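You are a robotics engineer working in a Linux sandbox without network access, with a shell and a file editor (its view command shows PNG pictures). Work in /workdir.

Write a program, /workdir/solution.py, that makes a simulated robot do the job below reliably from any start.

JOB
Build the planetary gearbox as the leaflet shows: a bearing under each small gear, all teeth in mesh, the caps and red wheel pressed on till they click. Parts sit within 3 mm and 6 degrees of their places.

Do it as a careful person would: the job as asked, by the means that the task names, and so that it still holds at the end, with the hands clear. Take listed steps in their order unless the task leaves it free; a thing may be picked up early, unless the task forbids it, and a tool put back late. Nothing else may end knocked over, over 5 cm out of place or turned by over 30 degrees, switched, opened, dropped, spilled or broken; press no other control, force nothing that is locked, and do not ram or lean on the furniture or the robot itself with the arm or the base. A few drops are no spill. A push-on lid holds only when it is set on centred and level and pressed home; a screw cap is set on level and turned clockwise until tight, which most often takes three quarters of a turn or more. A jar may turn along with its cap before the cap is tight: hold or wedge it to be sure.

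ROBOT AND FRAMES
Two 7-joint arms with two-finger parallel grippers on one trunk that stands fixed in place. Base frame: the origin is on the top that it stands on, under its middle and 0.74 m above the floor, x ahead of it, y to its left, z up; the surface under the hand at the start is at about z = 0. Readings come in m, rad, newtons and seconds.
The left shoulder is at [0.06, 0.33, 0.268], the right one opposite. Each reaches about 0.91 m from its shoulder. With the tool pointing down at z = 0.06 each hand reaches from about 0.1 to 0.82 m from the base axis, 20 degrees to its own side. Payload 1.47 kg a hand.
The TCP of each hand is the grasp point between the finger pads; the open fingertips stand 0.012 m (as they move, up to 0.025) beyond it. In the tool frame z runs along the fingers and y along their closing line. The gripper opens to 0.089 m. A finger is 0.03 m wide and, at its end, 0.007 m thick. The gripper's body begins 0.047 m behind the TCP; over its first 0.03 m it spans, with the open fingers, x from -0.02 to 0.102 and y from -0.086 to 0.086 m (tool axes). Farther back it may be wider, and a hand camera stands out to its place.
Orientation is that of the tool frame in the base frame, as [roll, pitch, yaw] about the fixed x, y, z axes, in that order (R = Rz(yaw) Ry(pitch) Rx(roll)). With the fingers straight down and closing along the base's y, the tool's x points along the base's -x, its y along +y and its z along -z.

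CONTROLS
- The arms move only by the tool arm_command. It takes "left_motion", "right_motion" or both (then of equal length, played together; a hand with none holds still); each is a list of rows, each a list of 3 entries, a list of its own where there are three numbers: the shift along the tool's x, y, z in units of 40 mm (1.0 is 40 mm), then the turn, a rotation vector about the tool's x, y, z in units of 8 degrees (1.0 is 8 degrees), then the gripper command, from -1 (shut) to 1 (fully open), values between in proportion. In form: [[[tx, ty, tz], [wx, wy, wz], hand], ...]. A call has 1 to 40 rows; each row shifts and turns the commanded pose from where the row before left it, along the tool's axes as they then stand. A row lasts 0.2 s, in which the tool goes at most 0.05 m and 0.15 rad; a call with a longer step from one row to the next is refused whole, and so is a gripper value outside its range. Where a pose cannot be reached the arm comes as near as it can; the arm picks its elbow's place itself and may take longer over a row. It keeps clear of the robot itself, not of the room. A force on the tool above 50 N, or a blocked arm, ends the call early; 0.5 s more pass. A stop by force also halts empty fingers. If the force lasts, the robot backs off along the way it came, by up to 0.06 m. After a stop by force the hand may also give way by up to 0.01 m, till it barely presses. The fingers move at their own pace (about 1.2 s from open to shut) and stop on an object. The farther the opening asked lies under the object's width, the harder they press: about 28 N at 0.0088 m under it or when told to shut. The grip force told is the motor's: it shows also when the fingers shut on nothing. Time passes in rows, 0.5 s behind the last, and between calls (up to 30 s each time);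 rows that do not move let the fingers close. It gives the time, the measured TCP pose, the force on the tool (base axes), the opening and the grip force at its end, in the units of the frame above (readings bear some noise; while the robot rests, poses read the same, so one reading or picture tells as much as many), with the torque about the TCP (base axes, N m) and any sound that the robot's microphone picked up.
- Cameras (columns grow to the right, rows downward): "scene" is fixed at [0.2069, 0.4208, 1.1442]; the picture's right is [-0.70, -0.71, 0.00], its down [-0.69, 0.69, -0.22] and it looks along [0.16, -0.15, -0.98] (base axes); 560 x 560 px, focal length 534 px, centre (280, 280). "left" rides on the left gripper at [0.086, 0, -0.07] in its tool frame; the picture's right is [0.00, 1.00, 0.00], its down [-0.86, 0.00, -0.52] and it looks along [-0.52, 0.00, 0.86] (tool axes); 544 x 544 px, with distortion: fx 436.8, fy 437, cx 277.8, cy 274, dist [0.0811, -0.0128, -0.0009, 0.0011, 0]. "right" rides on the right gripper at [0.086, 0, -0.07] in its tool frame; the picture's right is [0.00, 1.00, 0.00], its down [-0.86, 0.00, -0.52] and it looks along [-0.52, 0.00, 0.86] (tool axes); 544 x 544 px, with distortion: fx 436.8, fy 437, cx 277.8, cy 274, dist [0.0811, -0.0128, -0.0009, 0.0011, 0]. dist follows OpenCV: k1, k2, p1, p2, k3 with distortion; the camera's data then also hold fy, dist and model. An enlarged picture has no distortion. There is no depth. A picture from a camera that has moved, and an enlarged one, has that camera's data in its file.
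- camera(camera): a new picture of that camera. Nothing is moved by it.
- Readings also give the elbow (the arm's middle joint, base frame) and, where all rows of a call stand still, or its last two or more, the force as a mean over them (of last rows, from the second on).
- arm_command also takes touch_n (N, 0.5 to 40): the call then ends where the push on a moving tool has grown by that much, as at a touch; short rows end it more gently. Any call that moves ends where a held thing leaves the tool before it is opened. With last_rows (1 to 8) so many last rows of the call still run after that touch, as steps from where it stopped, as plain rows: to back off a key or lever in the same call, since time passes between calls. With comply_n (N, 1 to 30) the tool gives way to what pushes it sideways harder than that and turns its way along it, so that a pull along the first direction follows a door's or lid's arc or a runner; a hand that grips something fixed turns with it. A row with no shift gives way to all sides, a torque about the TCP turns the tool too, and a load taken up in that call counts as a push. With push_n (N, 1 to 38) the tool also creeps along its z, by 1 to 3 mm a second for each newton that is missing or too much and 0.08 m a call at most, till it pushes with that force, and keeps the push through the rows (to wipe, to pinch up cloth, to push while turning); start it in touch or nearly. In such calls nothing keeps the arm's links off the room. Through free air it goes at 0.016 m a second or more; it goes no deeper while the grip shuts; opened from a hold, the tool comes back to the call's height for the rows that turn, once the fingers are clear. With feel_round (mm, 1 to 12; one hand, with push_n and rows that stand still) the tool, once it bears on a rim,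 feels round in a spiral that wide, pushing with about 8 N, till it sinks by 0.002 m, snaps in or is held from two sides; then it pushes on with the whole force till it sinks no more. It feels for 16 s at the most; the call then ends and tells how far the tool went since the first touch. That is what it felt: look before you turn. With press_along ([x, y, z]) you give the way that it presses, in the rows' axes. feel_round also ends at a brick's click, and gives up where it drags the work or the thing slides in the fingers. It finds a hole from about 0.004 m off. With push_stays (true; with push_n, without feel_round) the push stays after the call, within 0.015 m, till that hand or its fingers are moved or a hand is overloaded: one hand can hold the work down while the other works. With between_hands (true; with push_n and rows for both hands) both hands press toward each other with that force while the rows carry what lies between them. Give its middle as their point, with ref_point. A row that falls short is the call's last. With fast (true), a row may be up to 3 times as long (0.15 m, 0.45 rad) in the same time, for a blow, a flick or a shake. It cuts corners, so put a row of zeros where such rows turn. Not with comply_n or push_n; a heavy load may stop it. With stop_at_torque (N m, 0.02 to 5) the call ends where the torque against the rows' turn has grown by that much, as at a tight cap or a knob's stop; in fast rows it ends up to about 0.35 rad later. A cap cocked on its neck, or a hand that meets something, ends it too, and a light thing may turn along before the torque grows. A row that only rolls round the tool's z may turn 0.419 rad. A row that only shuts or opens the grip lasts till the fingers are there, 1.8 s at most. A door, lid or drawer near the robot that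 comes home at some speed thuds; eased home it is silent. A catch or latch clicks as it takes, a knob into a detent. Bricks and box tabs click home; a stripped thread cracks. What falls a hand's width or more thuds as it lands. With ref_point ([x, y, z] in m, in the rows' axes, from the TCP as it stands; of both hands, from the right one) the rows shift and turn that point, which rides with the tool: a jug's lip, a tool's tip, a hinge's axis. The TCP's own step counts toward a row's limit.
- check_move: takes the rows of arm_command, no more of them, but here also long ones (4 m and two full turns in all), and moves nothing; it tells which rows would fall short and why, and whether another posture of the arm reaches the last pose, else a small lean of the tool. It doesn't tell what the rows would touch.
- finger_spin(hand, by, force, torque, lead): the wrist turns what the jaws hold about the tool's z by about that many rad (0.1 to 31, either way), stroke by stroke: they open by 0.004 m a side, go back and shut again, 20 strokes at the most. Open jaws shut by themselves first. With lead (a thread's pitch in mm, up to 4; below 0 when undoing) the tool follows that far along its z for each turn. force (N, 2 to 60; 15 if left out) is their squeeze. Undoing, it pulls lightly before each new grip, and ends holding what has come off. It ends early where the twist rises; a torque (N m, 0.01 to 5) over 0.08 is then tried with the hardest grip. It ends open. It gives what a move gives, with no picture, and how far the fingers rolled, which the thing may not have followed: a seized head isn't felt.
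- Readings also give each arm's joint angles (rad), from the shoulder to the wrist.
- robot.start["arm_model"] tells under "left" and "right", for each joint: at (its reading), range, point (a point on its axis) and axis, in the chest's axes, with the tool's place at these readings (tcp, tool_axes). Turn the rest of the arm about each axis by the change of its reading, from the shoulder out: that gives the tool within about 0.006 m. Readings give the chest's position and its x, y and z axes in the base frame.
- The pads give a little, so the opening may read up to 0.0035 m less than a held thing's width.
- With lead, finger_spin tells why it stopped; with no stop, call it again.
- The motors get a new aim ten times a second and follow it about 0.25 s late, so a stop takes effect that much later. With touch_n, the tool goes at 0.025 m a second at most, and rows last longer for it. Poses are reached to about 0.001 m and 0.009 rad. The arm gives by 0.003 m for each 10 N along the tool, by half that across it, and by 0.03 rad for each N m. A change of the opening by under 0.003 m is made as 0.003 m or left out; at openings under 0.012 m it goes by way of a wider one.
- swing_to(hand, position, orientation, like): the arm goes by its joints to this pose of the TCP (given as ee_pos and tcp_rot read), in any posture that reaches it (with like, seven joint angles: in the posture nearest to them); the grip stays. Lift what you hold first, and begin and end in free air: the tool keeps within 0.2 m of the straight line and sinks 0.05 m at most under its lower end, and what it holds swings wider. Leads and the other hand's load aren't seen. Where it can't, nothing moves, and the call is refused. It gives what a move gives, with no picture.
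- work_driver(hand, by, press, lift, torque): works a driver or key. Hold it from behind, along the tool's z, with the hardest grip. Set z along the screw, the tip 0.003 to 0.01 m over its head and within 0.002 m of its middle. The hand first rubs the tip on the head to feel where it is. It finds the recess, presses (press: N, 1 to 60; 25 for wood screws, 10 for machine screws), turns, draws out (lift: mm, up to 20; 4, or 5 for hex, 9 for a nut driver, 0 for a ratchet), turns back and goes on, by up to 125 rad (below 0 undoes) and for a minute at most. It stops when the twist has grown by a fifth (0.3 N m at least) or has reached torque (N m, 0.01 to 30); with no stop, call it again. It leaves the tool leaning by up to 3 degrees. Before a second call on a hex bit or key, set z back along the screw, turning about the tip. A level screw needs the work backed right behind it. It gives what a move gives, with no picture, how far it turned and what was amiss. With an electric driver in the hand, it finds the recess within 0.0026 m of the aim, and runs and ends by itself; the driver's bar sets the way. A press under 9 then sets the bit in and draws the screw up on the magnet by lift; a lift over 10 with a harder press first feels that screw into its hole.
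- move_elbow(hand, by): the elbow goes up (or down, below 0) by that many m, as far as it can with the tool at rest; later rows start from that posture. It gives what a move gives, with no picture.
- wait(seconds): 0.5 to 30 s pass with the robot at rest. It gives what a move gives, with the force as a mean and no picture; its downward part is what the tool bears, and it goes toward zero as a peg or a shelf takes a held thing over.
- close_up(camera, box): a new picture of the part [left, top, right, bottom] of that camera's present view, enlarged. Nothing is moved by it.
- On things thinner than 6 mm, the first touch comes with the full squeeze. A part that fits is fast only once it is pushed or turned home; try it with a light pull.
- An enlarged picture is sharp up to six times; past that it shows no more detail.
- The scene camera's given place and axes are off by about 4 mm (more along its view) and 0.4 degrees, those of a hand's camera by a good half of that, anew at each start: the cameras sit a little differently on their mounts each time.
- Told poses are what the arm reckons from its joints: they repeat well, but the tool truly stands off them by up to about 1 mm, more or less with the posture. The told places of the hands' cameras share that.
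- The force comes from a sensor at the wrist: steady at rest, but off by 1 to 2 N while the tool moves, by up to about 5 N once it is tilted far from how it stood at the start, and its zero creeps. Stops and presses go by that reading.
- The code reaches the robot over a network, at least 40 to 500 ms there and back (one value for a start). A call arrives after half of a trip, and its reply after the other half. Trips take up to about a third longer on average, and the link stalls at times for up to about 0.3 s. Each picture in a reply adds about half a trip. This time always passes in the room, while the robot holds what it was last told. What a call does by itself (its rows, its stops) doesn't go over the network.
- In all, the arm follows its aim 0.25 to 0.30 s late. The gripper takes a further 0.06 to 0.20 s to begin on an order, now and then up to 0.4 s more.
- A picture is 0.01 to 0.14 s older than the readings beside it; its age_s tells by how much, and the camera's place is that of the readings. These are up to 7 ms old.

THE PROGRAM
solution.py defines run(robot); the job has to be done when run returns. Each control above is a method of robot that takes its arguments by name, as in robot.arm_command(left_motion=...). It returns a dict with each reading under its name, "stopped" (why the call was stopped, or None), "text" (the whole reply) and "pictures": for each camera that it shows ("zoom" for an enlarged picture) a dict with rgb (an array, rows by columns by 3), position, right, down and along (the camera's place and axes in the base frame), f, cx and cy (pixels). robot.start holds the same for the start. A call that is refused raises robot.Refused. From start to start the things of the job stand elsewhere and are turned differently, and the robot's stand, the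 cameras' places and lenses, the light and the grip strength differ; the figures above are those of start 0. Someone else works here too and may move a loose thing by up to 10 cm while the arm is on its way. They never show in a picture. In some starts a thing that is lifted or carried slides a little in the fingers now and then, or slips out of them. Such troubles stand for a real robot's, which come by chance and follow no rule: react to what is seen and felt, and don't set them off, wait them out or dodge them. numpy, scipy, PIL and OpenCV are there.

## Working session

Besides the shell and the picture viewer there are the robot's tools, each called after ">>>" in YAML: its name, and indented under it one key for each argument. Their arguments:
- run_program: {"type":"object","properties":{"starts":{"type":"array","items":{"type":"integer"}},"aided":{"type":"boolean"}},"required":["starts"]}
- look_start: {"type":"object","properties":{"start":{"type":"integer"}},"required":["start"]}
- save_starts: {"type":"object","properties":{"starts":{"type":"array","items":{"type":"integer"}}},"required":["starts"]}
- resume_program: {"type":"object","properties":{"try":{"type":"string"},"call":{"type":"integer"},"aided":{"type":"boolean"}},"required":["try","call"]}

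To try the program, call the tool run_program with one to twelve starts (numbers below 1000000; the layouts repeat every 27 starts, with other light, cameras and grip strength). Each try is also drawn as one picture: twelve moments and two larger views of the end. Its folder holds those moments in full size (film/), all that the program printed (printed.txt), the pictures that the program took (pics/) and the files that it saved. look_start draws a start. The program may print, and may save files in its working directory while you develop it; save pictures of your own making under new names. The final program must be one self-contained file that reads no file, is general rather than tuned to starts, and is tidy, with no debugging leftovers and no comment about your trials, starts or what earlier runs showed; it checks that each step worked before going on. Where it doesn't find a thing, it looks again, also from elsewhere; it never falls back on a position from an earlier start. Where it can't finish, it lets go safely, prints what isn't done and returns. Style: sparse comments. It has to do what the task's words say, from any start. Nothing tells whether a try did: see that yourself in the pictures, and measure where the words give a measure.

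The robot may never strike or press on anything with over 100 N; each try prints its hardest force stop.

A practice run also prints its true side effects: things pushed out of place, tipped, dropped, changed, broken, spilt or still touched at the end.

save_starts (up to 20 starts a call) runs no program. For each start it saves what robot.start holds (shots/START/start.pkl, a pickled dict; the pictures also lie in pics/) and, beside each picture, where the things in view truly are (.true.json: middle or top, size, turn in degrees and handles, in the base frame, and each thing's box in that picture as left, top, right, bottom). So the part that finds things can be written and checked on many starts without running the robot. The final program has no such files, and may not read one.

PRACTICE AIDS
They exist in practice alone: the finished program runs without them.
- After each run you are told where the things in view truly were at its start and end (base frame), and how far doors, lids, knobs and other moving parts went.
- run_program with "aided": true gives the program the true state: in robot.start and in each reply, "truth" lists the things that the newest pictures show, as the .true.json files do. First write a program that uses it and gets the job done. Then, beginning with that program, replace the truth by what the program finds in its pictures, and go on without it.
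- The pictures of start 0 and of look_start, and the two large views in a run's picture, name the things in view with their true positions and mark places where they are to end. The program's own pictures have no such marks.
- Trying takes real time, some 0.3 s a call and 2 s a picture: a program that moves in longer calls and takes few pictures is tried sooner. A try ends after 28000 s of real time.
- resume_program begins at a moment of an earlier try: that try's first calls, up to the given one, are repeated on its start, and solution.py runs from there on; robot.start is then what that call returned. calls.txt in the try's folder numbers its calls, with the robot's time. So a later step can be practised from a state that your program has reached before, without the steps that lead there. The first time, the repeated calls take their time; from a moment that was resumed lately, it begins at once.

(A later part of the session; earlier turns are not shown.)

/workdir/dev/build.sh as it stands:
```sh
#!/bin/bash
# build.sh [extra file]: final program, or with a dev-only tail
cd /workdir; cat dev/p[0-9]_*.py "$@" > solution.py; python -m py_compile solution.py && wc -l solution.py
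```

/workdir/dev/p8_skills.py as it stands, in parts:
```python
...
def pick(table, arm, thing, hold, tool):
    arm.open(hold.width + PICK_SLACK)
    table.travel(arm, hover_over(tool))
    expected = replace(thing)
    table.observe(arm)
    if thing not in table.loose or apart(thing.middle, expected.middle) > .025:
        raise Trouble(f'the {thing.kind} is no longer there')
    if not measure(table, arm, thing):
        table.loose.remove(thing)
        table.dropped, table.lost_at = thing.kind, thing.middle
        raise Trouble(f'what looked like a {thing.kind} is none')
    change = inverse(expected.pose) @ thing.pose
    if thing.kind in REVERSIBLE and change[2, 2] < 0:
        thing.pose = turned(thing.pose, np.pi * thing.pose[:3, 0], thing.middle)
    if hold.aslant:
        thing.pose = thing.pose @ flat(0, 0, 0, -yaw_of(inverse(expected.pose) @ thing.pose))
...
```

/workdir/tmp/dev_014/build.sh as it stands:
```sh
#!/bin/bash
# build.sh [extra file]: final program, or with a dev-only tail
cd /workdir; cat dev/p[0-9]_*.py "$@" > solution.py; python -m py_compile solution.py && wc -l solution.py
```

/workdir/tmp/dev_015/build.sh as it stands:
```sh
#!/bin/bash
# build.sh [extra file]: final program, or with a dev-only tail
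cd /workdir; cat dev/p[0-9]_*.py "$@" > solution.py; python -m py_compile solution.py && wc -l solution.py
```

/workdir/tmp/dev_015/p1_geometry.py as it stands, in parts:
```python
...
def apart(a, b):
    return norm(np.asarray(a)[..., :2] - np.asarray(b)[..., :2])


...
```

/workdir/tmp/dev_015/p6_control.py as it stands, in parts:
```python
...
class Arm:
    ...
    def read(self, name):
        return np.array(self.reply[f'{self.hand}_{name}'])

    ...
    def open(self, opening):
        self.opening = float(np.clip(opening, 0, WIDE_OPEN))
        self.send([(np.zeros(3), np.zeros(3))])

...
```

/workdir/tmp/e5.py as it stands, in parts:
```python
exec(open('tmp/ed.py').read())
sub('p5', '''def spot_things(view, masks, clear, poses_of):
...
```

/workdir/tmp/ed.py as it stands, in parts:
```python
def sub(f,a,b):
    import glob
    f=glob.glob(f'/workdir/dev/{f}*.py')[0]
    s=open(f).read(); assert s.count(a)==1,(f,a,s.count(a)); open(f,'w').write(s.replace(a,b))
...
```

```bash
cd /workdir; cat dev/p7_table.py
```

```text
# ---------------------------------------------------------------- knowing the table and moving over it

CELLS = np.arange(-.64, .22, .02), span(.74, .02)
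SAFE_HEIGHT = .062
STATION_STEP = 20 * DEG


class Table:
    """What is known to lie on the table, and the arms' ways between it."""

    def __init__(self, robot):
        self.robot = robot
        self.arms = [Arm(robot, hand) for hand in HANDS]
        self.loose, self.built, self.base = [], [], None
        self.wood, self.barred = {}, []
        self.dropped, self.lost_at = None, None
        self.random = np.random.default_rng(0)
        views = [View(robot.start['pictures'][name]) for name in ('scene', *HANDS)]
        support = self.lay_out(views)
        for attempt in range(4):
            if support[1:].sum() > 4:
                break
            foot = (self.room.gap_to_leaflet(self.cells) < .06) & (self.room.local(self.cells)[:, 0] < 0)
            arm, tool, _ = sorted(self.outlooks, key=lambda o: -(o[2][0] & foot).sum())[3 * attempt]
            with contextlib.suppress(Trouble):
                self.travel(arm, tool)
            views.append(arm.look())
            support = self.lay_out(views)

    def lay_out(self, views):
        """The leaflet leans before the wall, so it tells where the table and the wall are."""
        leaflet, support = find_leaflet(views)
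        self.room = Room(leaflet, {arm.hand: arm.chain for arm in self.arms})
        self.cells = apply(leaflet, grid(*CELLS, [0]))
        self.bare = np.zeros(len(self.cells), bool)
        self.unseen = np.tile(self.room.on_table(self.cells), (2, 1))
        self.stations = {arm.hand: self.plan_stations(arm) for arm in self.arms}
        self.shoulders = {arm.hand: self.plan_shoulders(arm) for arm in self.arms}
        self.outlooks = self.plan_outlooks()
        return support

    def holder(self):
        return next((arm for arm in self.arms if arm.load), None)

    def clicks(self):
        return sum(arm.clicks for arm in self.arms)

    def clock(self):
        return max(arm.reply['clock'] for arm in self.arms)

    def other(self, arm):
        return self.arms[arm is self.arms[0]]

    def things(self, but=None):
        return [t for t in [self.base, *self.built, *self.loose] if t is not None and t is not but]

    def move_base(self, T):
        for thing in self.built:
            thing.pose = T @ inverse(self.base.pose) @ thing.pose
        self.base.pose = T

    # ------------------------------------------------------------ ways

    def gaps(self, arm, q, body, things, other=None):
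        """For each posture the gaps to the room and to the things, and the height of the hand's lowest point."""
        gripper, links = carried(arm.chain.forward(q)[0], body), arm.chain.balls(q)
        room = self.room.gap(arm.hand, links, gripper)
        # The other arm counts as it stands or, if it is still to make way, by its shoulder turned aside.
        choices = self.shoulders[self.other(arm).hand] if other is None else [other.balls()]
        balls = np.concatenate([links, gripper], 1)
        room = np.minimum(room, np.max([gap_to_balls(balls, choice) for choice in choices], 0) + .005)
        for count, (hand, posture) in enumerate(self.barred, 1):
            inside = 1 - distance(q, posture) / (.15 * count ** .5)
            room = np.where((hand == arm.hand) & (inside > 0), np.minimum(room, -.006 - .014 * inside), room)
        return room, gap_to_things(gripper, things), (gripper[..., 2] - gripper[..., 3]).min(1)

    def plan_stations(self, arm):
        """Postures in the open, to pass through and to wait in."""
        places = ((.21, .22), (.27, .14), (.27, .3), (.38, .16), (.38, .32), (.52, .16), (.52, .3), (.64, .2))
        q, fine = arm.chain.solve([arm.chain.around(*place, azimuth, turn) for place in places
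                                   for azimuth in span(2.8, STATION_STEP) for turn in span(2.4, 1.2)])
        gripper = carried(arm.chain.forward(q)[0], arm.body())
        return q[fine & (self.room.gap(arm.hand, arm.chain.balls(q), gripper) > .02)]

    def outward(self, arm):
        """How many steps each station is turned away from the robot's middle."""
        return np.rint(self.stations[arm.hand][:, 0] * arm.chain.signs[0] * np.sign(arm.chain.shoulder[1]) / STATION_STEP)

    def plan_shoulders(self, arm):
        """Where the shoulder's bulge is with the arm ahead, and turned as far outward as the room lets it."""
        steps = self.outward(arm)
        last = next(i for i in itertools.count() if i + 1 not in steps)
        return arm.chain.balls(self.stations[arm.hand][[abs(steps - i).argmin() for i in (0, last)]])[:, :1]

    def route(self, arm, goal, other=None):
        """The postures to swing through on the way to the goal posture."""
        ends, things, body = np.array([arm.joints, goal]), self.things(), arm.body()

        def gap(q):
            room, near, low = self.gaps(arm, q, body, things, other)
            return np.min([room, near + .005, low - SAFE_HEIGHT + .02], 0)

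        # A way may be as tight as its ends are, but only close to them.
        tight = gap(ends).clip(-.02) - .003
        roomy = lambda q: gap(q) > (tight + .03 * distance(q[:, None], ends)).min(1).clip(None, .02)
        free = lambda a, b: roomy(between([a, b], .06)[1:]).all()
        if free(*ends):
            return ends
        steps = [(*shift, height) for shift in grid(span(.07, .07), span(.07, .07)) for height in (.02, .12)]
        q, fine = arm.chain.solve([shifted(T, step) for T in arm.chain.forward(ends)[0] for step in steps])
        nearby = (ends + self.random.normal(size=(100, 2, 7)) * (.25, .2, 0, .2, .4, .3, .6)).reshape(-1, 7)
        nodes = np.vstack([q[fine], nearby[arm.chain.comfortable(nearby)], self.stations[arm.hand]])
        way = find_way(np.vstack([ends, nodes[roomy(nodes)]]), free)
        if way is None:
            raise Trouble(f'the {arm.hand} arm finds no free way')
        return way

    def go(self, arm, way):
        """Swings in short legs, which keep to the way. A refused leg is halved till the refused posture is known."""
        legs = [q for a, b in zip(way, way[1:]) for q in np.linspace(a, b, int(abs(b - a)[0] / 1.1) + 2)[1:]]
        refusals = 0
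        while legs:
            try:
                arrived = arm.swing(legs[0])
                arm.check_load()
                if not arrived:
                    self.barred.append((arm.hand, arm.joints + .1 * unit(legs[0] - arm.joints)))
                    raise Trouble(f'the {arm.hand} arm was stopped on its way')
                legs.pop(0)
            except self.robot.Refused:
                log('REFUSED', arm.hand, arm.joints, legs[0], self.other(arm).joints)
                refusals += 1
                if distance(arm.joints, legs[0]) < .1 or refusals > 4:
                    self.barred.append((arm.hand, legs[0]))
                    raise Trouble(f'the {arm.hand} arm would meet the robot')
                legs.insert(0, (arm.joints + legs[0]) / 2)

    def park(self, arm, swept):
        """Takes the arm as well clear of the swept balls as it can get, unless it is so already."""
        def crowding(q):
            gaps = np.array([gap_to_balls(balls[:, None], swept) for balls in arm.balls(q)])
            return np.log(np.exp(-gaps / .025).sum(1))

        now = crowding(arm.joints[None])[0]
        if now < -2.5:
            return
        q = self.stations[arm.hand][self.outward(arm) > -5]
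        crowded = crowding(q)
        q, crowded = q[crowded < now - .3], crowded[crowded < now - .3]
        q = q[np.argsort(crowded.clip(-6) + .3 * distance(q, arm.joints))]
        for _ in range(4):
            if len(q):
                with contextlib.suppress(Trouble):
                    return self.go(arm, self.route(arm, q[0], self.other(arm)))
                q = q[abs(q[:, 0] - q[0, 0]) > .5]

    def travel(self, arm, tool):
        """Takes the hand to a pose in free air, with the other arm out of its way."""
        (goal,), (fine,) = arm.chain.solve([tool])
        if not fine:
            raise Trouble(f'the {arm.hand} arm cannot reach there')
        other = self.other(arm)
        for attempt in range(3):
            try:
                way = self.route(arm, goal) if attempt < 2 else [goal, goal]
                self.park(other, arm.balls(between(way, .2)).reshape(-1, 4))
                if self.gaps(arm, goal[None], arm.body(), [], other)[0] < -.02:
                    raise Trouble(f'the {other.hand} arm is in the way')
                return self.go(arm, self.route(arm, goal, other))
            except Trouble as trouble:
                log('travel:', trouble)
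                arm.check_load()
                if attempt == 2 or self.gaps(arm, goal[None], arm.body(), [])[0] < -.012:
                    self.barred.append((arm.hand, goal))
                    raise
                self.park(arm, np.array([[*other.chain.shoulder, .55]]))

    # ------------------------------------------------------------ looking about

    def clear_part(self, arm, view):
        """The pixels that show the table top or what stands on it."""
        coarse = view.size // 6
        points = view.drop((grid(np.arange(coarse[0]), np.arange(coarse[1])) + .5) * view.size / coarse)
        balls = np.vstack([carried(arm.tool, arm.body()[::2]), self.other(arm).balls()]) + (0, 0, 0, .004)
        balls = balls[norm(balls[:, :3] - view.eye) > .06]
        clear = self.room.on_table(points) & (norm(points - view.eye) < .7)
        clear[clear] = self.room.in_sight(view.eye, points[clear], balls)
        return cv2.resize(clear.reshape(coarse).T.astype(np.uint8), view.size, interpolation=cv2.INTER_NEAREST) > 0

    def covered(self, visible):
        """The cells on which a small thing, and a large one, would show whole."""
        visible = visible.reshape(len(CELLS[0]), -1).astype(np.uint8)
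        discs = (cv2.getStructuringElement(cv2.MORPH_ELLIPSE, (size, size)) for size in (3, 9))
        return np.array([cv2.erode(visible, disc).ravel() > 0 for disc in discs])

    def observe(self, arm):
        """Takes a wide picture and brings what is known of the table up to date."""
        view = arm.look()
        clear, colours = self.clear_part(arm, view), log_colours(view.rgb, 1)
        wood = wood_colour(colours[clear])
        if wood is not None:
            self.wood[arm.hand] = wood
        masks = colour_masks(colours - self.wood.get(arm.hand, (.25, -.35, 5.2)))
        pixels = view.project(self.cells)
        visible = view.inside(pixels) & view.lookup(clear, pixels)
        self.unseen &= ~self.covered(visible)
        self.bare[visible] = view.lookup(cv2.blur(masks['wood'].astype(np.float32), (9, 9)), pixels[visible]) > .9
        for thing in list(self.loose):
            outline = silhouette(view, thing.kind, thing.pose) > 0
            if outline.any() and view.inside(view.project(thing.middle)) and (masks['wood'] & clear)[outline].mean() > .75:
                self.loose.remove(thing)
        for thing in self.built:
            drawn = cv2.dilate(silhouette(view, thing.kind, thing.pose), np.ones((9, 9), np.uint8))
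            masks[KINDS[thing.kind].colour] &= drawn == 0
        self.note(spot_things(view, masks, clear, self.poses_of, self.dropped))
        return view

    def on_base(self, point, margin=0.):
        return bool(self.base and abs(apply(inverse(self.base.pose), point)[:2]).max() < .075 + margin)

    def poses_of(self, kind, place):
        """The likely and the unlikely poses of a thing seen there; one that was measured likely lies as it did."""
        likely, unlikely = resting_poses(kind, kind == self.dropped, self.on_base(place, .03))
        known = [t.pose for t in self.loose if t.kind == kind and t.measured and apart(t.middle, place) < t.size + .005]
        return (known[:1], likely + unlikely) if known else (likely, unlikely)

    def note(self, spotted):
        """A spotted thing is the nearest known one of its kind that is not yet accounted for, or else a new one."""
        def nearest(thing, among):
            pairs = [(apart(t.middle, thing.middle) - t.shape.radius, t) for t in among if t.kind == thing.kind]
            return min(pairs, key=lambda pair: pair[0], default=(1, None))

        seen = []
        for thing in sorted(spotted, key=lambda t: nearest(t, self.loose)[0]):
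            fallen = thing.kind == self.dropped
            if thing.kind == 'base':
                self.base = self.base or thing
            elif (fallen or not self.on_base(thing.middle)) and nearest(thing, seen)[0] > .008:
                gap, twin = nearest(thing, [t for t in self.loose if t not in seen])
                if gap > (.03 if fallen else .01):
                    self.loose.append(twin := replace(thing, unsure=fallen))
                elif thing.doubt < 1.5 * twin.doubt:
                    twin.measured &= np.allclose(twin.pose[2], thing.pose[2])
                    twin.pose, twin.doubt, twin.others = thing.pose, thing.doubt, thing.others
                seen.append(twin)

    def plan_outlooks(self):
        """Poses to look over the table from, with the cells that each would cover."""
        found = []
        for arm in self.arms:
            tools = [arm.chain.around(*place, azimuth, turn, pitch * DEG)
                     for azimuth in span(150, 15) * DEG for place in ((.24, .26), (.38, .3), (.52, .3), (.63, .24))
                     for turn, pitch in ((0, 20), (1.5, 0), (-1.5, 0), (2.6, 0), (-2.6, 0))]
            q, fine = arm.chain.solve(tools)
            fine &= self.gaps(arm, q, arm.body(), [])[0] > .05
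            for tool in itertools.compress(tools, fine):
                view = arm.sight(tool)
                pixels = view.project(self.cells)
                visible = view.inside(pixels) & (pixels[:, 1] < .68 * view.size[1]) & self.room.on_table(self.cells)
                visible[visible] = self.room.in_sight(view.eye, self.cells[visible], POLE[:0])
                found.append((arm, tool, self.covered(visible)))
        return found

    def missing(self, wanted):
        known = [t.kind for t in self.things() if t not in self.built]
        return [kind for kind, count in wanted.items() if known.count(kind) < count]

    def search(self, wanted, near=None, looks=60):
        """Looks over the table till as many loose things of each kind are known as wanted."""
        outlooks, fresh = list(self.outlooks), False
        centre = apply(self.room.leaflet, (-.2, 0, 0)) if near is None else near
        worth = 1 / (1 + (apart(self.cells, centre) / (.5 if near is None else .12)) ** 4) + .002
        if near is not None:
            self.unseen[:] = self.room.on_table(self.cells)
        for _ in range(min(looks, len(outlooks))):
            if not self.missing(wanted):
                break
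            sizes = sorted({int(kind in LARGE) for kind in self.missing(wanted)})
            gains = np.array([(cover & self.unseen)[sizes].sum(0) @ worth for _, _, cover in outlooks])
            if not gains.any():
                if fresh:
                    break
                self.unseen[:], fresh = self.room.on_table(self.cells), True
                continue
            effort = [1 + .3 * apart(tool[:3, 3], arm.aim[:3, 3]) for arm, tool, _ in outlooks]
            arm, tool, _ = outlooks.pop(np.argmax(gains / effort))
            with contextlib.suppress(Trouble):
                self.travel(arm, tool)
                self.observe(arm)


def distance(a, b):
    """How far apart two postures are; the wrist's joints move less of the arm."""
    return norm((a - b) * [1, 1, 1, .7, .4, .4, .3])


def between(postures, step):
    return np.vstack([np.linspace(a, b, int(distance(a, b) / step) + 2) for a, b in zip(postures, postures[1:])])


def find_way(nodes, free):
    """From the first node to the second by free legs, which are tested only as they come into question."""
    lengths = distance(nodes[:, None], nodes)
    near = lengths <= np.percentile(lengths, 3, axis=1).clip(.65)
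    before, queue = {}, [(0, 0, 0, 0)]
    while 1 not in before:
        if not queue:
            return None
        _, gone, i, parent = heapq.heappop(queue)
        if i not in before and (i == 0 or free(nodes[parent], nodes[i])):
            before[i] = parent
            for j in np.flatnonzero(near[i] | near[:, i]):
                heapq.heappush(queue, (gone + lengths[i, j] + 2 * lengths[j, 1], gone + lengths[i, j], j, i))
    way = [1]
    while way[-1] != 0:
        earlier = [before[way[-1]]]
        while earlier[-1] != 0:
            earlier.append(before[earlier[-1]])
        way.append(next((i for i in earlier[:0:-1] if free(nodes[i], nodes[way[-1]])), earlier[0]))
    return nodes[way[::-1]]
```

```bash
cd /workdir; cat dev/e_drop.py; cat tmp/an.py; ls runs
```

```text
_carry, _rng, _drops = carry, None, []
_ODDS = {'bearing': .2, 'sun': .6, 'planet': .3, 'ring': .4, 'spacer': .35, 'cover': .4, 'cap': .35, 'wheel': .6}


def _drop(arm, where):
    _drops.append(arm.load.kind)
    log('INJECT', where, arm.load.kind, arm.aim[:3, 3] / MM)
    arm.opening = min(arm.hold.width + .02, WIDE_OPEN)
    start = arm.aim
    arm.slide(shifted(arm.aim, _rng.uniform(.02, .05) * heading(_rng.uniform(0, 7))), .012)
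    arm.open(0)
    arm.check_load()


def carry(table, arm, T, slack):
    global _rng
    _rng = _rng or np.random.default_rng(int(abs(table.base.pose[0, 3]) * 1e7))
    kind = arm.load.kind
    now = _drops.count(kind) < 1 + (kind in ('spacer', 'cap')) and _rng.random() < _ODDS[kind] and arm.aim[2, 3] > .11
    late = _rng.random() < _LATE
    if now and not late:
        _drop(arm, 'early')
    _carry(table, arm, T, slack)
    if now and late:
        _drop(arm, 'late')


_LATE = 0.
import sys,re,glob,numpy as np
from collections import defaultdict
np.set_printoptions(precision=2,suppress=True,linewidth=220)
D=defaultdict(lambda:defaultdict(list))
vec=lambda l:[[*map(float,m.split(','))] for m in re.findall(r'\[([-\d.,]+)\]',l)]
for f in sorted(glob.glob(f'/workdir/runs/{sys.argv[1]}*/log.txt')):
    kind=None; tt=''
    for l in open(f):
        w=l.split('] ',1)[1].split()
        if w[0]=='TEST_TURN': tt=w[1]
        if w[0]=='----': kind=w[1]
        k=kind
        if w[0]=='lowered': D['lowered'][k].append(float(w[1]))
        if w[0]=='again': D['again'][k].append(float(w[1]))
        if w[0]=='seated': v=vec(l); D['seated q'][k].append(float(w[-1])); D['seated xy'][k].append(np.hypot(*v[0][:2])); D['seated z'][k].append(v[0][2]); D['seated yaw'+tt][k].append(abs(v[1][2]))
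        if w[0]=='base': v=vec(l); D['base q'][k].append(float(w[-1])); D['base xy'][k].append(np.hypot(*v[0][:2])); D['base tilt'][k].append(np.hypot(*v[1][:2])); D['base z'][k].append(float(w[-3]))
        if w[:2]==['in','hand'] and w[2]!='LOST': D['ray'][k].append(float(w[-3])); D['hand q'][k].append(float(w[-1])); D['hand yaw'+tt][k].append(abs(vec(l)[1][2]))
        if w[0]=='measured': D['meas q'][k].append(float(w[-1]))
        if w[0]=='click': D['click'][k].append(w[1]=='True')
for name in sorted(D):
    print(name.ljust(14),' | '.join(f'{k[:3]} {min(v):.2f} {np.median(v):.2f} {max(v):.2f}' for k,v in D[name].items() if not('yaw' in name and k not in('sun','planet','ring'))))
012_start54
012_start55
012_start56
012_start57
012_start58
012_start59
012_start60
012_start62
012_start65
012_start66
012_start67
012_start69
013_start1
013_start16
013_start19
014_start28
014_start35
014_start42
014_start50
014_start54
014_start55
014_start56
014_start59
014_start60
014_start62
014_start65
014_start66
015_start61
015_start63
015_start64
015_start68
015_start71
015_start72
015_start73
015_start74
015_start77
015_start78
015_start79
015_start80
016_start84
016_start85
016_start88
016_start90
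016_start91
016_start93
016_start94
016_start95
017_start101
017_start103
017_start105
017_start97
017_start98
017_start99
```

```bash
cd /workdir; cp -r dev tmp/dev_017; cat > tmp/e1.py <<'EOF'
exec(open('tmp/ed.py').read())
sub('p8', """    if thing not in table.loose or apart(thing.middle, expected.middle) > .025:
        raise""", """    if thing not in table.loose or apart(thing.middle, expected.middle) > .025:
        table.lost_at = expected.middle
        raise""")
EOF
python tmp/e1.py; dev/build.sh dev/e_log.py
```

```text
2159 solution.py
```

>>> run_program:
  starts: [111,112,115,117,118,120,121,122,124,125,126,127]
  aided: false

```text
start 111: the program ran to its end; ended at 868 s after 464 calls; force stops 0; side effects: none; picture: runs/018_start111/film.png
truly, at the start (base frame, m): gearbox base middle [0.287, 0.134, 0.03], turned -84.0 degrees; ball bearing middle [0.348, 0.417, 0.016], turned -64.0 degrees; ball bearing middle [0.365, 0.381, 0.016], turned -64.0 degrees; ball bearing middle [0.383, 0.345, 0.016], turned -64.0 degrees; ball bearing middle [0.4, 0.309, 0.016], turned -64.0 degrees; sun gear middle [0.245, 0.423, 0.025], turned 23.0 degrees; planet gear middle [0.261, 0.335, 0.013], turned 49.0 degrees; planet gear middle [0.161, 0.243, 0.013], turned -80.0 degrees; planet gear middle [0.208, 0.593, 0.013], turned -44.0 degrees; ring gear middle [0.118, 0.481, 0.008], turned -89.0 degrees; spacer middle [0.41, 0.054, 0.015], turned -61.0 degrees; spacer middle [0.318, -0.24, 0.015], turned -143.0 degrees; cover frame middle [0.156, -0.112, 0.01], turned 174.0 degrees; locking cap middle [0.459, -0.088, 0.008], turned 64.0 degrees; locking cap middle [0.454, 0.045, 0.008], turned 167.0 degrees; locking cap middle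 [0.398, -0.028, 0.008], turned 161.0 degrees
truly, at the end (base frame, m): gearbox base middle [0.288, 0.133, 0.03], turned -84.0 degrees; sun gear middle [0.288, 0.133, 0.039], turned 156.0 degrees; planet gear middle [0.324, 0.137, 0.027], turned -8.0 degrees; planet gear middle [0.274, 0.1, 0.027], turned -68.0 degrees; planet gear middle [0.267, 0.162, 0.027], turned -159.0 degrees; ring gear middle [0.289, 0.133, 0.02], turned 46.0 degrees; spacer middle [0.354, 0.08, 0.027], turned -57.0 degrees; spacer middle [0.235, 0.066, 0.027], turned -62.0 degrees; spacer middle [0.341, 0.199, 0.027], turned -106.0 degrees; spacer middle [0.222, 0.186, 0.027], turned -97.0 degrees; cover frame middle [0.288, 0.132, 0.045], turned -174.0 degrees; locking cap middle [0.221, 0.186, 0.058], turned 70.0 degrees; locking cap middle [0.235, 0.066, 0.058], turned 37.0 degrees; locking cap middle [0.341, 0.199, 0.058], turned 84.0 degrees; locking cap middle [0.354, 0.08, 0.058], turned 167.0 degrees; drive wheel middle [0.288, 0.133, 0.061], turned 146.0 degrees
288 the spacer is not between the fingers
292 the spacer is no longer there
The gearbox is built.

start 112: the program ran to its end; ended at 1164 s after 581 calls; force stops 0; side effects: none; picture: runs/018_start112/film.png
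truly, at the start (base frame, m): gearbox base middle [0.43, 0.191, 0.03], turned -49.0 degrees; ball bearing middle [0.628, 0.328, 0.016], turned -146.0 degrees; ball bearing middle [0.595, 0.305, 0.016], turned -146.0 degrees; ball bearing middle [0.562, 0.283, 0.016], turned -146.0 degrees; ball bearing middle [0.529, 0.26, 0.016], turned -146.0 degrees; sun gear middle [0.697, 0.514, 0.025], turned 25.0 degrees; planet gear middle [0.276, 0.405, 0.013], turned -128.0 degrees; planet gear middle [0.588, 0.503, 0.013], turned -48.0 degrees; planet gear middle [0.651, 0.637, 0.013], turned -153.0 degrees; ring gear middle [0.461, 0.442, 0.008], turned 38.0 degrees; spacer middle [0.284, -0.01, 0.015], turned 97.0 degrees; spacer middle [0.116, 0.024, 0.015], turned 178.0 degrees; spacer middle [0.334, 0.031, 0.015], turned -101.0 degrees; spacer middle [0.258, -0.118, 0.015], turned 130.0 degrees; cover frame middle [0.22, 0.149, 0.014], turned -136.0 degrees; locking cap middle [-0.032, 0.09, 0.008], turned 27.0 degrees
truly, at the end (base frame, m): gearbox base middle [0.432, 0.19, 0.03], turned -49.0 degrees; sun gear middle [0.433, 0.19, 0.039], turned 11.0 degrees; planet gear middle [0.46, 0.214, 0.027], turned -94.0 degrees; planet gear middle [0.398, 0.202, 0.027], turned -92.0 degrees; planet gear middle [0.44, 0.155, 0.027], turned 86.0 degrees; ring gear middle [0.433, 0.19, 0.02], turned -19.0 degrees; spacer middle [0.348, 0.196, 0.027], turned 153.0 degrees; spacer middle [0.426, 0.106, 0.027], turned -51.0 degrees; spacer middle [0.438, 0.275, 0.027], turned 29.0 degrees; spacer middle [0.517, 0.185, 0.027], turned -99.0 degrees; cover frame middle [0.433, 0.19, 0.045], turned -49.0 degrees; locking cap middle [0.348, 0.196, 0.058], turned 98.0 degrees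; locking cap middle [0.517, 0.185, 0.058], turned 17.0 degrees; locking cap middle [0.438, 0.275, 0.058], turned 57.0 degrees; locking cap middle [0.426, 0.106, 0.058], turned -126.0 degrees; drive wheel middle [0.433, 0.19, 0.061], turned 105.0 degrees
329 the cap has slipped out
447 the cap lies otherwise than it seemed
The gearbox is built.

start 115: the program ran to its end; ended at 1057 s after 498 calls; force stops 0; side effects: none; picture: runs/018_start115/film.png
truly, at the start (base frame, m): gearbox base middle [0.347, 0.204, 0.03], turned -120.0 degrees; ball bearing middle [0.578, 0.256, 0.016], turned -134.0 degrees; ball bearing middle [0.55, 0.228, 0.016], turned -134.0 degrees; ball bearing middle [0.522, 0.199, 0.016], turned -134.0 degrees; ball bearing middle [0.494, 0.171, 0.016], turned -134.0 degrees; sun gear middle [0.627, 0.339, 0.025], turned -141.0 degrees; planet gear middle [0.694, 0.417, 0.013], turned 28.0 degrees; planet gear middle [0.556, 0.58, 0.013], turned 165.0 degrees; planet gear middle [0.748, 0.294, 0.013], turned -67.0 degrees; ring gear middle [0.431, 0.402, 0.008], turned 20.0 degrees; spacer middle [-0.025, 0.167, 0.015], turned -17.0 degrees; spacer middle [0.073, 0.066, 0.015], turned -78.0 degrees; spacer middle [0.206, -0.139, 0.015], turned -71.0 degrees; spacer middle [0.349, -0.149, 0.015], turned -123.0 degrees; cover frame middle [0.24, 0.057, 0.014], turned -135.0 degrees; locking cap middle [0.34, -0.019, 0.008], turned 111.0 degrees
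truly, at the end (base frame, m): gearbox base middle [0.348, 0.205, 0.03], turned -119.0 degrees; sun gear middle [0.348, 0.205, 0.039], turned -180.0 degrees; planet gear middle [0.379, 0.187, 0.027], turned -16.0 degrees; planet gear middle [0.317, 0.186, 0.027], turned 167.0 degrees; planet gear middle [0.348, 0.241, 0.027], turned 16.0 degrees; ring gear middle [0.348, 0.204, 0.02], turned 21.0 degrees; spacer middle [0.266, 0.182, 0.027], turned -33.0 degrees; spacer middle [0.325, 0.287, 0.027], turned -67.0 degrees; spacer middle [0.371, 0.124, 0.027], turned -25.0 degrees; cover frame middle [0.348, 0.205, 0.045], turned -119.0 degrees; locking cap middle [0.325, 0.287, 0.058], turned 16.0 degrees; locking cap middle [0.43, 0.228, 0.058], turned 6.0 degrees; locking cap middle [0.266, 0.182, 0.058], turned -108.0 degrees; locking cap middle [0.371, 0.123, 0.058], turned -22.0 degrees; drive wheel middle [0.348, 0.205, 0.061], turned 163.0 degrees; cover rest middle [0.241, 0.057, 0.005], turned -135.0 degrees
179 the ring is not between the fingers
183 the ring is no longer there
The gearbox is built.

start 117: the program ran to its end; ended at 897 s after 453 calls; force stops 0; side effects: none; picture: runs/018_start117/film.png
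truly, at the start (base frame, m): gearbox base middle [0.319, -0.111, 0.03], turned -45.0 degrees; ball bearing middle [0.276, 0.141, 0.016], turned -46.0 degrees; ball bearing middle [0.304, 0.112, 0.016], turned -46.0 degrees; ball bearing middle [0.332, 0.083, 0.016], turned -46.0 degrees; ball bearing middle [0.36, 0.055, 0.016], turned -46.0 degrees; planet gear middle [0.182, -0.234, 0.013], turned 115.0 degrees; planet gear middle [0.147, 0.249, 0.013], turned -72.0 degrees; planet gear middle [0.122, 0.162, 0.013], turned 102.0 degrees; ring gear middle [0.185, -0.004, 0.008], turned -35.0 degrees; spacer middle [0.607, -0.218, 0.015], turned 25.0 degrees; spacer middle [0.733, -0.253, 0.015], turned 152.0 degrees; spacer middle [0.566, -0.172, 0.015], turned 13.0 degrees; spacer middle [0.629, -0.311, 0.015], turned 113.0 degrees; cover frame middle [0.442, -0.283, 0.014], turned -47.0 degrees; locking cap middle [0.532, -0.359, 0.008], turned 20.0 degrees; locking cap middle [0.675, -0.283, 0.008], turned 16.0 degrees
truly, at the end (base frame, m): gearbox base middle [0.32, -0.112, 0.03], turned -45.0 degrees; ball bearing middle [0.33, -0.146, 0.018], turned -61.0 degrees; sun gear middle [0.321, -0.111, 0.039], turned -13.0 degrees; planet gear middle [0.285, -0.103, 0.027], turned 90.0 degrees; planet gear middle [0.33, -0.146, 0.027], turned 28.0 degrees; planet gear middle [0.346, -0.086, 0.027], turned 90.0 degrees; ring gear middle [0.32, -0.112, 0.02], turned -135.0 degrees; spacer middle [0.321, -0.196, 0.027], turned -123.0 degrees; spacer middle [0.32, -0.027, 0.027], turned 63.0 degrees; spacer middle [0.235, -0.112, 0.027], turned -46.0 degrees; spacer middle [0.405, -0.111, 0.027], turned -67.0 degrees; cover frame middle [0.321, -0.111, 0.045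], turned -45.0 degrees; locking cap middle [0.32, -0.027, 0.058], turned -55.0 degrees; locking cap middle [0.235, -0.112, 0.058], turned 31.0 degrees; locking cap middle [0.405, -0.111, 0.058], turned -136.0 degrees; locking cap middle [0.32, -0.196, 0.058], turned 78.0 degrees
The gearbox is built.

start 118: the program ran to its end; ended at 941 s after 450 calls; force stops 0; side effects: none; picture: runs/018_start118/film.png
truly, at the start (base frame, m): gearbox base middle [0.239, 0.15, 0.03], turned -87.0 degrees; ball bearing middle [0.432, 0.367, 0.016], turned -99.0 degrees; ball bearing middle [0.425, 0.328, 0.016], turned -99.0 degrees; ball bearing middle [0.419, 0.288, 0.016], turned -99.0 degrees; ball bearing middle [0.413, 0.249, 0.016], turned -99.0 degrees; sun gear middle [0.416, 0.623, 0.025], turned -95.0 degrees; planet gear middle [0.461, 0.484, 0.013], turned -30.0 degrees; ring gear middle [0.276, 0.363, 0.008], turned 164.0 degrees; spacer middle [0.438, 0.115, 0.015], turned -143.0 degrees; spacer middle [0.225, -0.083, 0.015], turned -76.0 degrees; spacer middle [0.332, -0.269, 0.015], turned -40.0 degrees; spacer middle [0.201, -0.285, 0.015], turned -75.0 degrees; cover frame middle [0.358, -0.054, 0.014], turned -103.0 degrees; locking cap middle [0.532, -0.228, 0.008], turned -26.0 degrees; locking cap middle [0.161, -0.108, 0.008], turned -100.0 degrees; locking cap middle [0.207, 0.004, 0.008], turned 104.0 degrees
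truly, at the end (base frame, m): gearbox base middle [0.239, 0.15, 0.03], turned -87.0 degrees; sun gear middle [0.239, 0.151, 0.039], turned -176.0 degrees; planet gear middle [0.223, 0.119, 0.027], turned 109.0 degrees; planet gear middle [0.276, 0.152, 0.027], turned -43.0 degrees; planet gear middle [0.22, 0.18, 0.027], turned -72.0 degrees; ring gear middle [0.24, 0.15, 0.02], turned 143.0 degrees; spacer middle [0.302, 0.094, 0.027], turned -51.0 degrees; spacer middle [0.296, 0.214, 0.027], turned 93.0 degrees; spacer middle [0.176, 0.207, 0.027], turned -77.0 degrees; spacer middle [0.183, 0.087, 0.027], turned -24.0 degrees; cover frame middle [0.24, 0.151, 0.045], turned -87.0 degrees; locking cap middle [0.183, 0.087, 0.058], turned 23.0 degrees; locking cap middle [0.176, 0.207, 0.058], turned 173.0 degrees; locking cap middle [0.303, 0.094, 0.058], turned 123.0 degrees; locking cap middle [0.296, 0.214, 0.058], turned 107.0 degrees; drive wheel middle [0.239, 0.151, 0.061], turned 142.0 degrees
266 the spacer is not between the fingers
270 the spacer is no longer there
The gearbox is built.

start 120: the program ran to its end; ended at 912 s after 447 calls; force stops 0; side effects: none; picture: runs/018_start120/film.png
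truly, at the start (base frame, m): gearbox base middle [0.322, 0.178, 0.03], turned -135.0 degrees; ball bearing middle [0.536, 0.199, 0.016], turned -143.0 degrees; ball bearing middle [0.504, 0.175, 0.016], turned -143.0 degrees; ball bearing middle [0.472, 0.151, 0.016], turned -143.0 degrees; ball bearing middle [0.44, 0.127, 0.016], turned -143.0 degrees; sun gear middle [0.577, 0.416, 0.025], turned 89.0 degrees; planet gear middle [0.486, 0.522, 0.013], turned 162.0 degrees; planet gear middle [0.239, 0.301, 0.013], turned -1.0 degrees; planet gear middle [0.557, 0.286, 0.013], turned -45.0 degrees; ring gear middle [0.413, 0.374, 0.008], turned -163.0 degrees; spacer middle [0.12, 0.211, 0.015], turned 27.0 degrees; spacer middle [0.359, 0.016, 0.015], turned -13.0 degrees; spacer middle [0.117, -0.062, 0.015], turned -71.0 degrees; spacer middle [-0.059, 0.093, 0.015], turned 31.0 degrees; cover frame middle [0.145, 0.093, 0.013], turned 49.0 degrees; locking cap middle [0.191, -0.153, 0.008], turned -53.0 degrees
truly, at the end (base frame, m): gearbox base middle [0.323, 0.178, 0.03], turned -135.0 degrees; sun gear middle [0.323, 0.179, 0.039], turned 44.0 degrees; planet gear middle [0.332, 0.213, 0.027], turned 0.0 degrees; planet gear middle [0.288, 0.169, 0.027], turned -29.0 degrees; planet gear middle [0.349, 0.153, 0.027], turned -89.0 degrees; ring gear middle [0.323, 0.178, 0.02], turned -175.0 degrees; spacer middle [0.239, 0.179, 0.027], turned -165.0 degrees; spacer middle [0.323, 0.094, 0.027], turned 120.0 degrees; spacer middle [0.408, 0.179, 0.027], turned 116.0 degrees; spacer middle [0.323, 0.263, 0.027], turned 165.0 degrees; cover frame middle [0.323, 0.179, 0.045], turned 45.0 degrees; locking cap middle [0.323, 0.263, 0.058], turned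 -40.0 degrees; locking cap middle [0.238, 0.178, 0.058], turned -7.0 degrees; locking cap middle [0.408, 0.178, 0.058], turned 16.0 degrees; locking cap middle [0.323, 0.093, 0.058], turned 9.0 degrees; drive wheel middle [0.323, 0.179, 0.061], turned 116.0 degrees
The gearbox is built.

start 121: the program ran to its end; ended at 1395 s after 675 calls; force stops 0; side effects: none; picture: runs/018_start121/film.png
truly, at the start (base frame, m): gearbox base middle [0.325, -0.104, 0.03], turned -149.0 degrees; ball bearing middle [0.217, 0.13, 0.016], turned -51.0 degrees; ball bearing middle [0.242, 0.099, 0.016], turned -51.0 degrees; ball bearing middle [0.267, 0.068, 0.016], turned -51.0 degrees; ball bearing middle [0.292, 0.037, 0.016], turned -51.0 degrees; sun gear middle [0.068, -0.073, 0.025], turned -31.0 degrees; planet gear middle [0.048, 0.155, 0.013], turned 84.0 degrees; planet gear middle [0.174, 0.193, 0.013], turned 2.0 degrees; planet gear middle [0.179, -0.171, 0.013], turned 148.0 degrees; ring gear middle [0.169, -0.006, 0.008], turned -41.0 degrees; spacer middle [0.387, -0.417, 0.015], turned 64.0 degrees; spacer middle [0.429, -0.029, 0.015], turned 90.0 degrees; spacer middle [0.663, -0.344, 0.015], turned -161.0 degrees; spacer middle [0.351, -0.441, 0.015], turned 155.0 degrees; cover frame middle [0.472, -0.259, 0.014], turned -63.0 degrees; locking cap middle [0.291, -0.441, 0.008], turned -158.0 degrees
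truly, at the end (base frame, m): gearbox base middle [0.326, -0.104, 0.03], turned -149.0 degrees; sun gear middle [0.326, -0.103, 0.039], turned -10.0 degrees; planet gear middle [0.29, -0.105, 0.027], turned 62.0 degrees; planet gear middle [0.343, -0.073, 0.027], turned -4.0 degrees; planet gear middle [0.345, -0.135, 0.027], turned 174.0 degrees; ring gear middle [0.326, -0.105, 0.02], turned -5.0 degrees; spacer middle [0.409, -0.124, 0.027], turned 64.0 degrees; spacer middle [0.306, -0.186, 0.027], turned 103.0 degrees; spacer middle [0.244, -0.083, 0.027], turned 6.0 degrees; spacer middle [0.347, -0.022, 0.027], turned -114.0 degrees; cover frame middle [0.326, -0.103, 0.045], turned -59.0 degrees; locking cap middle [0.408, -0.124, 0.058], turned -127.0 degrees; locking cap middle [0.329, 0.154, 0.01], turned 72.0 degrees; locking cap middle [0.346, -0.021, 0.058], turned -55.0 degrees; locking cap middle [0.305, -0.186, 0.058], turned -23.0 degrees; drive wheel middle [0.304, -0.289, 0.009], turned 68.0 degrees
108 the sun is no longer there
118 there is no room to take the sun
Stopped, as what looked like a cap is none. Not done: cap, wheel

start 122: the program ran to its end; ended at 917 s after 438 calls; force stops 0; side effects: none; picture: runs/018_start122/film.png
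truly, at the start (base frame, m): gearbox base middle [0.371, 0.177, 0.03], turned -139.0 degrees; ball bearing middle [0.641, 0.337, 0.016], turned -147.0 degrees; ball bearing middle [0.608, 0.315, 0.016], turned -147.0 degrees; ball bearing middle [0.574, 0.293, 0.016], turned -147.0 degrees; ball bearing middle [0.541, 0.271, 0.016], turned -147.0 degrees; sun gear middle [0.518, 0.138, 0.025], turned 26.0 degrees; planet gear middle [0.554, 0.386, 0.013], turned 7.0 degrees; planet gear middle [0.232, 0.316, 0.013], turned -171.0 degrees; planet gear middle [0.678, 0.513, 0.013], turned 74.0 degrees; ring gear middle [0.452, 0.486, 0.008], turned 89.0 degrees; spacer middle [0.202, 0.266, 0.015], turned 77.0 degrees; spacer middle [0.24, -0.122, 0.015], turned -42.0 degrees; spacer middle [0.181, -0.192, 0.015], turned -92.0 degrees; spacer middle [0.336, -0.115, 0.015], turned 117.0 degrees; cover frame middle [0.238, 0.044, 0.014], turned -144.0 degrees; locking cap middle [0.187, -0.071, 0.008], turned -38.0 degrees
truly, at the end (base frame, m): gearbox base middle [0.372, 0.177, 0.03], turned -139.0 degrees; sun gear middle [0.372, 0.177, 0.039], turned 9.0 degrees; planet gear middle [0.395, 0.149, 0.027], turned -65.0 degrees; planet gear middle [0.337, 0.17, 0.027], turned 146.0 degrees; planet gear middle [0.384, 0.21, 0.027], turned 117.0 degrees; ring gear middle [0.372, 0.177, 0.02], turned 50.0 degrees; spacer middle [0.287, 0.184, 0.027], turned 71.0 degrees; spacer middle [0.456, 0.171, 0.027], turned 98.0 degrees; spacer middle [0.379, 0.261, 0.027], turned 67.0 degrees; spacer middle [0.365, 0.093, 0.027], turned 155.0 degrees; cover frame middle [0.372, 0.176, 0.045], turned -139.0 degrees; locking cap middle [0.456, 0.17, 0.058], turned 16.0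 degrees; locking cap middle [0.287, 0.184, 0.058], turned 1.0 degrees; locking cap middle [0.378, 0.262, 0.058], turned 149.0 degrees; locking cap middle [0.365, 0.092, 0.058], turned 126.0 degrees; drive wheel middle [0.372, 0.177, 0.061], turned -16.0 degrees
305 the cap has slipped out
The gearbox is built.

start 124: the program ran to its end; ended at 836 s after 437 calls; force stops 0; side effects: none; picture: runs/018_start124/film.png
truly, at the start (base frame, m): gearbox base middle [0.307, 0.04, 0.03], turned -90.0 degrees; ball bearing middle [0.441, 0.334, 0.016], turned -104.0 degrees; ball bearing middle [0.431, 0.296, 0.016], turned -104.0 degrees; ball bearing middle [0.421, 0.257, 0.016], turned -104.0 degrees; ball bearing middle [0.411, 0.218, 0.016], turned -104.0 degrees; sun gear middle [0.452, 0.443, 0.025], turned -53.0 degrees; planet gear middle [0.18, 0.4, 0.013], turned 34.0 degrees; planet gear middle [0.338, 0.233, 0.013], turned -18.0 degrees; planet gear middle [0.33, 0.348, 0.013], turned 25.0 degrees; ring gear middle [0.216, 0.205, 0.008], turned -91.0 degrees; spacer middle [0.422, -0.313, 0.015], turned -11.0 degrees; spacer middle [0.489, -0.358, 0.015], turned 19.0 degrees; cover frame middle [0.284, -0.14, 0.014], turned -80.0 degrees; locking cap middle [0.44, -0.156, 0.008], turned -23.0 degrees; locking cap middle [0.419, -0.352, 0.008], turned -129.0 degrees; locking cap middle [0.449, 0.006, 0.008], turned 159.0 degrees
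truly, at the end (base frame, m): gearbox base middle [0.307, 0.04, 0.03], turned -90.0 degrees; sun gear middle [0.308, 0.04, 0.039], turned -120.0 degrees; planet gear middle [0.29, 0.008, 0.027], turned 105.0 degrees; planet gear middle [0.344, 0.04, 0.027], turned -16.0 degrees; planet gear middle [0.29, 0.071, 0.027], turned -44.0 degrees; ring gear middle [0.307, 0.04, 0.02], turned -70.0 degrees; spacer middle [0.247, -0.02, 0.027], turned -167.0 degrees; spacer middle [0.367, 0.1, 0.027], turned 33.0 degrees; spacer middle [0.368, -0.02, 0.027], turned -25.0 degrees; spacer middle [0.247, 0.1, 0.027], turned 138.0 degrees; cover frame middle [0.308, 0.04, 0.045], turned -90.0 degrees; locking cap middle [0.248, 0.1, 0.058], turned -23.0 degrees; locking cap middle [0.247, -0.02, 0.058], turned -69.0 degrees; locking cap middle [0.368, 0.1, 0.058], turned -111.0 degrees; locking cap middle [0.367, -0.02, 0.058], turned -108.0 degrees; drive wheel middle [0.308, 0.04, 0.061], turned 11.0 degrees
286 the spacer is not between the fingers
290 the spacer is no longer there
The gearbox is built.

start 125: the program ran to its end; ended at 909 s after 487 calls; force stops 0; side effects: none; picture: runs/018_start125/film.png
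truly, at the start (base frame, m): gearbox base middle [0.215, 0.043, 0.03], turned -6.0 degrees; ball bearing middle [0.387, 0.333, 0.016], turned -90.0 degrees; ball bearing middle [0.387, 0.293, 0.016], turned -90.0 degrees; ball bearing middle [0.388, 0.253, 0.016], turned -90.0 degrees; ball bearing middle [0.388, 0.213, 0.016], turned -90.0 degrees; sun gear middle [0.476, 0.418, 0.025], turned -55.0 degrees; planet gear middle [0.216, 0.418, 0.013], turned -108.0 degrees; planet gear middle [0.247, 0.537, 0.013], turned -170.0 degrees; planet gear middle [0.32, 0.418, 0.013], turned -170.0 degrees; ring gear middle [0.212, 0.233, 0.008], turned -73.0 degrees; spacer middle [0.308, -0.3, 0.015], turned -26.0 degrees; spacer middle [0.063, -0.058, 0.015], turned -71.0 degrees; spacer middle [0.193, -0.074, 0.015], turned -157.0 degrees; spacer middle [0.337, -0.395, 0.015], turned 70.0 degrees; cover frame middle [0.314, -0.15, 0.014], turned -74.0 degrees; locking cap middle [0.146, -0.183, 0.008], turned 46.0 degrees
truly, at the end (base frame, m): gearbox base middle [0.216, 0.043, 0.03], turned -6.0 degrees; sun gear middle [0.216, 0.043, 0.039], turned -126.0 degrees; planet gear middle [0.245, 0.022, 0.027], turned 132.0 degrees; planet gear middle [0.183, 0.029, 0.027], turned 156.0 degrees; planet gear middle [0.22, 0.079, 0.027], turned 69.0 degrees; ring gear middle [0.216, 0.044, 0.02], turned -146.0 degrees; spacer middle [0.163, 0.11, 0.027], turned 105.0 degrees; spacer middle [0.282, 0.097, 0.027], turned -178.0 degrees; spacer middle [0.15, -0.01, 0.027], turned 123.0 degrees; cover frame middle [0.216, 0.043, 0.045], turned -96.0 degrees; locking cap middle [0.282, 0.097, 0.058], turned 99.0 degrees; locking cap middle [0.15, -0.01, 0.058], turned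 -58.0 degrees; locking cap middle [0.269, -0.023, 0.058], turned -35.0 degrees; drive wheel middle [0.216, 0.043, 0.061], turned -17.0 degrees; cover rest middle [0.314, -0.15, 0.005], turned -74.0 degrees
391 there is no room to take the cap
The gearbox is built.

start 126: the program ran to its end; ended at 1005 s after 460 calls; force stops 0; side effects: none; picture: runs/018_start126/film.png
truly, at the start (base frame, m): gearbox base middle [0.362, 0.147, 0.03], turned -110.0 degrees; ball bearing middle [0.391, 0.447, 0.016], turned -83.0 degrees; ball bearing middle [0.396, 0.407, 0.016], turned -83.0 degrees; ball bearing middle [0.4, 0.367, 0.016], turned -83.0 degrees; ball bearing middle [0.405, 0.328, 0.016], turned -83.0 degrees; sun gear middle [0.441, 0.516, 0.025], turned -159.0 degrees; planet gear middle [0.31, 0.633, 0.013], turned -104.0 degrees; planet gear middle [0.207, 0.2, 0.013], turned -162.0 degrees; planet gear middle [0.23, 0.531, 0.013], turned 34.0 degrees; ring gear middle [0.264, 0.341, 0.008], turned -102.0 degrees; spacer middle [0.219, -0.176, 0.015], turned -4.0 degrees; spacer middle [0.539, -0.135, 0.015], turned 90.0 degrees; spacer middle [0.436, -0.122, 0.015], turned 56.0 degrees; cover frame middle [0.319, -0.07, 0.014], turned -90.0 degrees; locking cap middle [0.175, -0.113, 0.008], turned -48.0 degrees; locking cap middle [0.364, -0.26, 0.008], turned -28.0 degrees
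truly, at the end (base frame, m): gearbox base middle [0.362, 0.147, 0.03], turned -110.0 degrees; sun gear middle [0.362, 0.148, 0.039], turned 133.0 degrees; planet gear middle [0.335, 0.125, 0.027], turned -127.0 degrees; planet gear middle [0.356, 0.183, 0.027], turned -125.0 degrees; planet gear middle [0.396, 0.135, 0.027], turned -39.0 degrees; ring gear middle [0.362, 0.147, 0.02], turned -140.0 degrees; spacer middle [0.285, 0.111, 0.027], turned -87.0 degrees; spacer middle [0.439, 0.183, 0.027], turned -88.0 degrees; spacer middle [0.326, 0.224, 0.027], turned 94.0 degrees; spacer middle [0.398, 0.07, 0.027], turned 37.0 degrees; cover frame middle [0.362, 0.148, 0.045], turned -20.0 degrees; locking cap middle [0.398, 0.071, 0.058], turned -23.0 degrees; locking cap middle [0.326, 0.224, 0.058], turned -23.0 degrees; locking cap middle [0.285, 0.111, 0.058], turned -38.0 degrees; locking cap middle [0.439, 0.183, 0.058], turned -85.0 degrees; drive wheel middle [0.362, 0.148, 0.061], turned -87.0 degrees
216 the ring is not in its place
336 the cover does not go in
The gearbox is built.

start 127: the program ran to its end; ended at 906 s after 432 calls; force stops 0; side effects: none; picture: runs/018_start127/film.png
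truly, at the start (base frame, m): gearbox base middle [0.287, 0.061, 0.03], turned 0.0 degrees; ball bearing middle [0.395, 0.3, 0.016], turned -90.0 degrees; ball bearing middle [0.395, 0.26, 0.016], turned -90.0 degrees; ball bearing middle [0.395, 0.22, 0.016], turned -90.0 degrees; ball bearing middle [0.395, 0.18, 0.016], turned -90.0 degrees; sun gear middle [0.527, 0.407, 0.025], turned -71.0 degrees; planet gear middle [0.333, 0.402, 0.013], turned 99.0 degrees; planet gear middle [0.406, 0.394, 0.013], turned -4.0 degrees; planet gear middle [0.258, 0.419, 0.013], turned 34.0 degrees; ring gear middle [0.217, 0.264, 0.008], turned -83.0 degrees; spacer middle [0.195, -0.36, 0.015], turned -137.0 degrees; spacer middle [0.111, -0.087, 0.015], turned -164.0 degrees; spacer middle [0.429, -0.283, 0.015], turned 147.0 degrees; spacer middle [0.429, -0.018, 0.015], turned -53.0 degrees; cover frame middle [0.307, -0.142, 0.012], turned -21.0 degrees; locking cap middle [0.472, -0.268, 0.008], turned -87.0 degrees
truly, at the end (base frame, m): gearbox base middle [0.288, 0.061, 0.03], turned 0.0 degrees; sun gear middle [0.288, 0.06, 0.039], turned -90.0 degrees; planet gear middle [0.257, 0.043, 0.027], turned 104.0 degrees; planet gear middle [0.288, 0.096, 0.027], turned -105.0 degrees; planet gear middle [0.319, 0.043, 0.027], turned -44.0 degrees; ring gear middle [0.288, 0.061, 0.02], turned 140.0 degrees; spacer middle [0.348, 0.001, 0.027], turned -111.0 degrees; spacer middle [0.228, 0.001, 0.027], turned -105.0 degrees; spacer middle [0.348, 0.121, 0.027], turned -167.0 degrees; spacer middle [0.228, 0.121, 0.027], turned 36.0 degrees; cover frame middle [0.288, 0.06, 0.045], turned -90.0 degrees; locking cap middle [0.228, 0.001, 0.058], turned -42.0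 degrees; locking cap middle [0.347, 0.121, 0.058], turned -82.0 degrees; locking cap middle [0.227, 0.121, 0.058], turned -68.0 degrees; locking cap middle [0.348, 0.001, 0.058], turned 44.0 degrees; drive wheel middle [0.288, 0.06, 0.061], turned -11.0 degrees
The gearbox is built.
```

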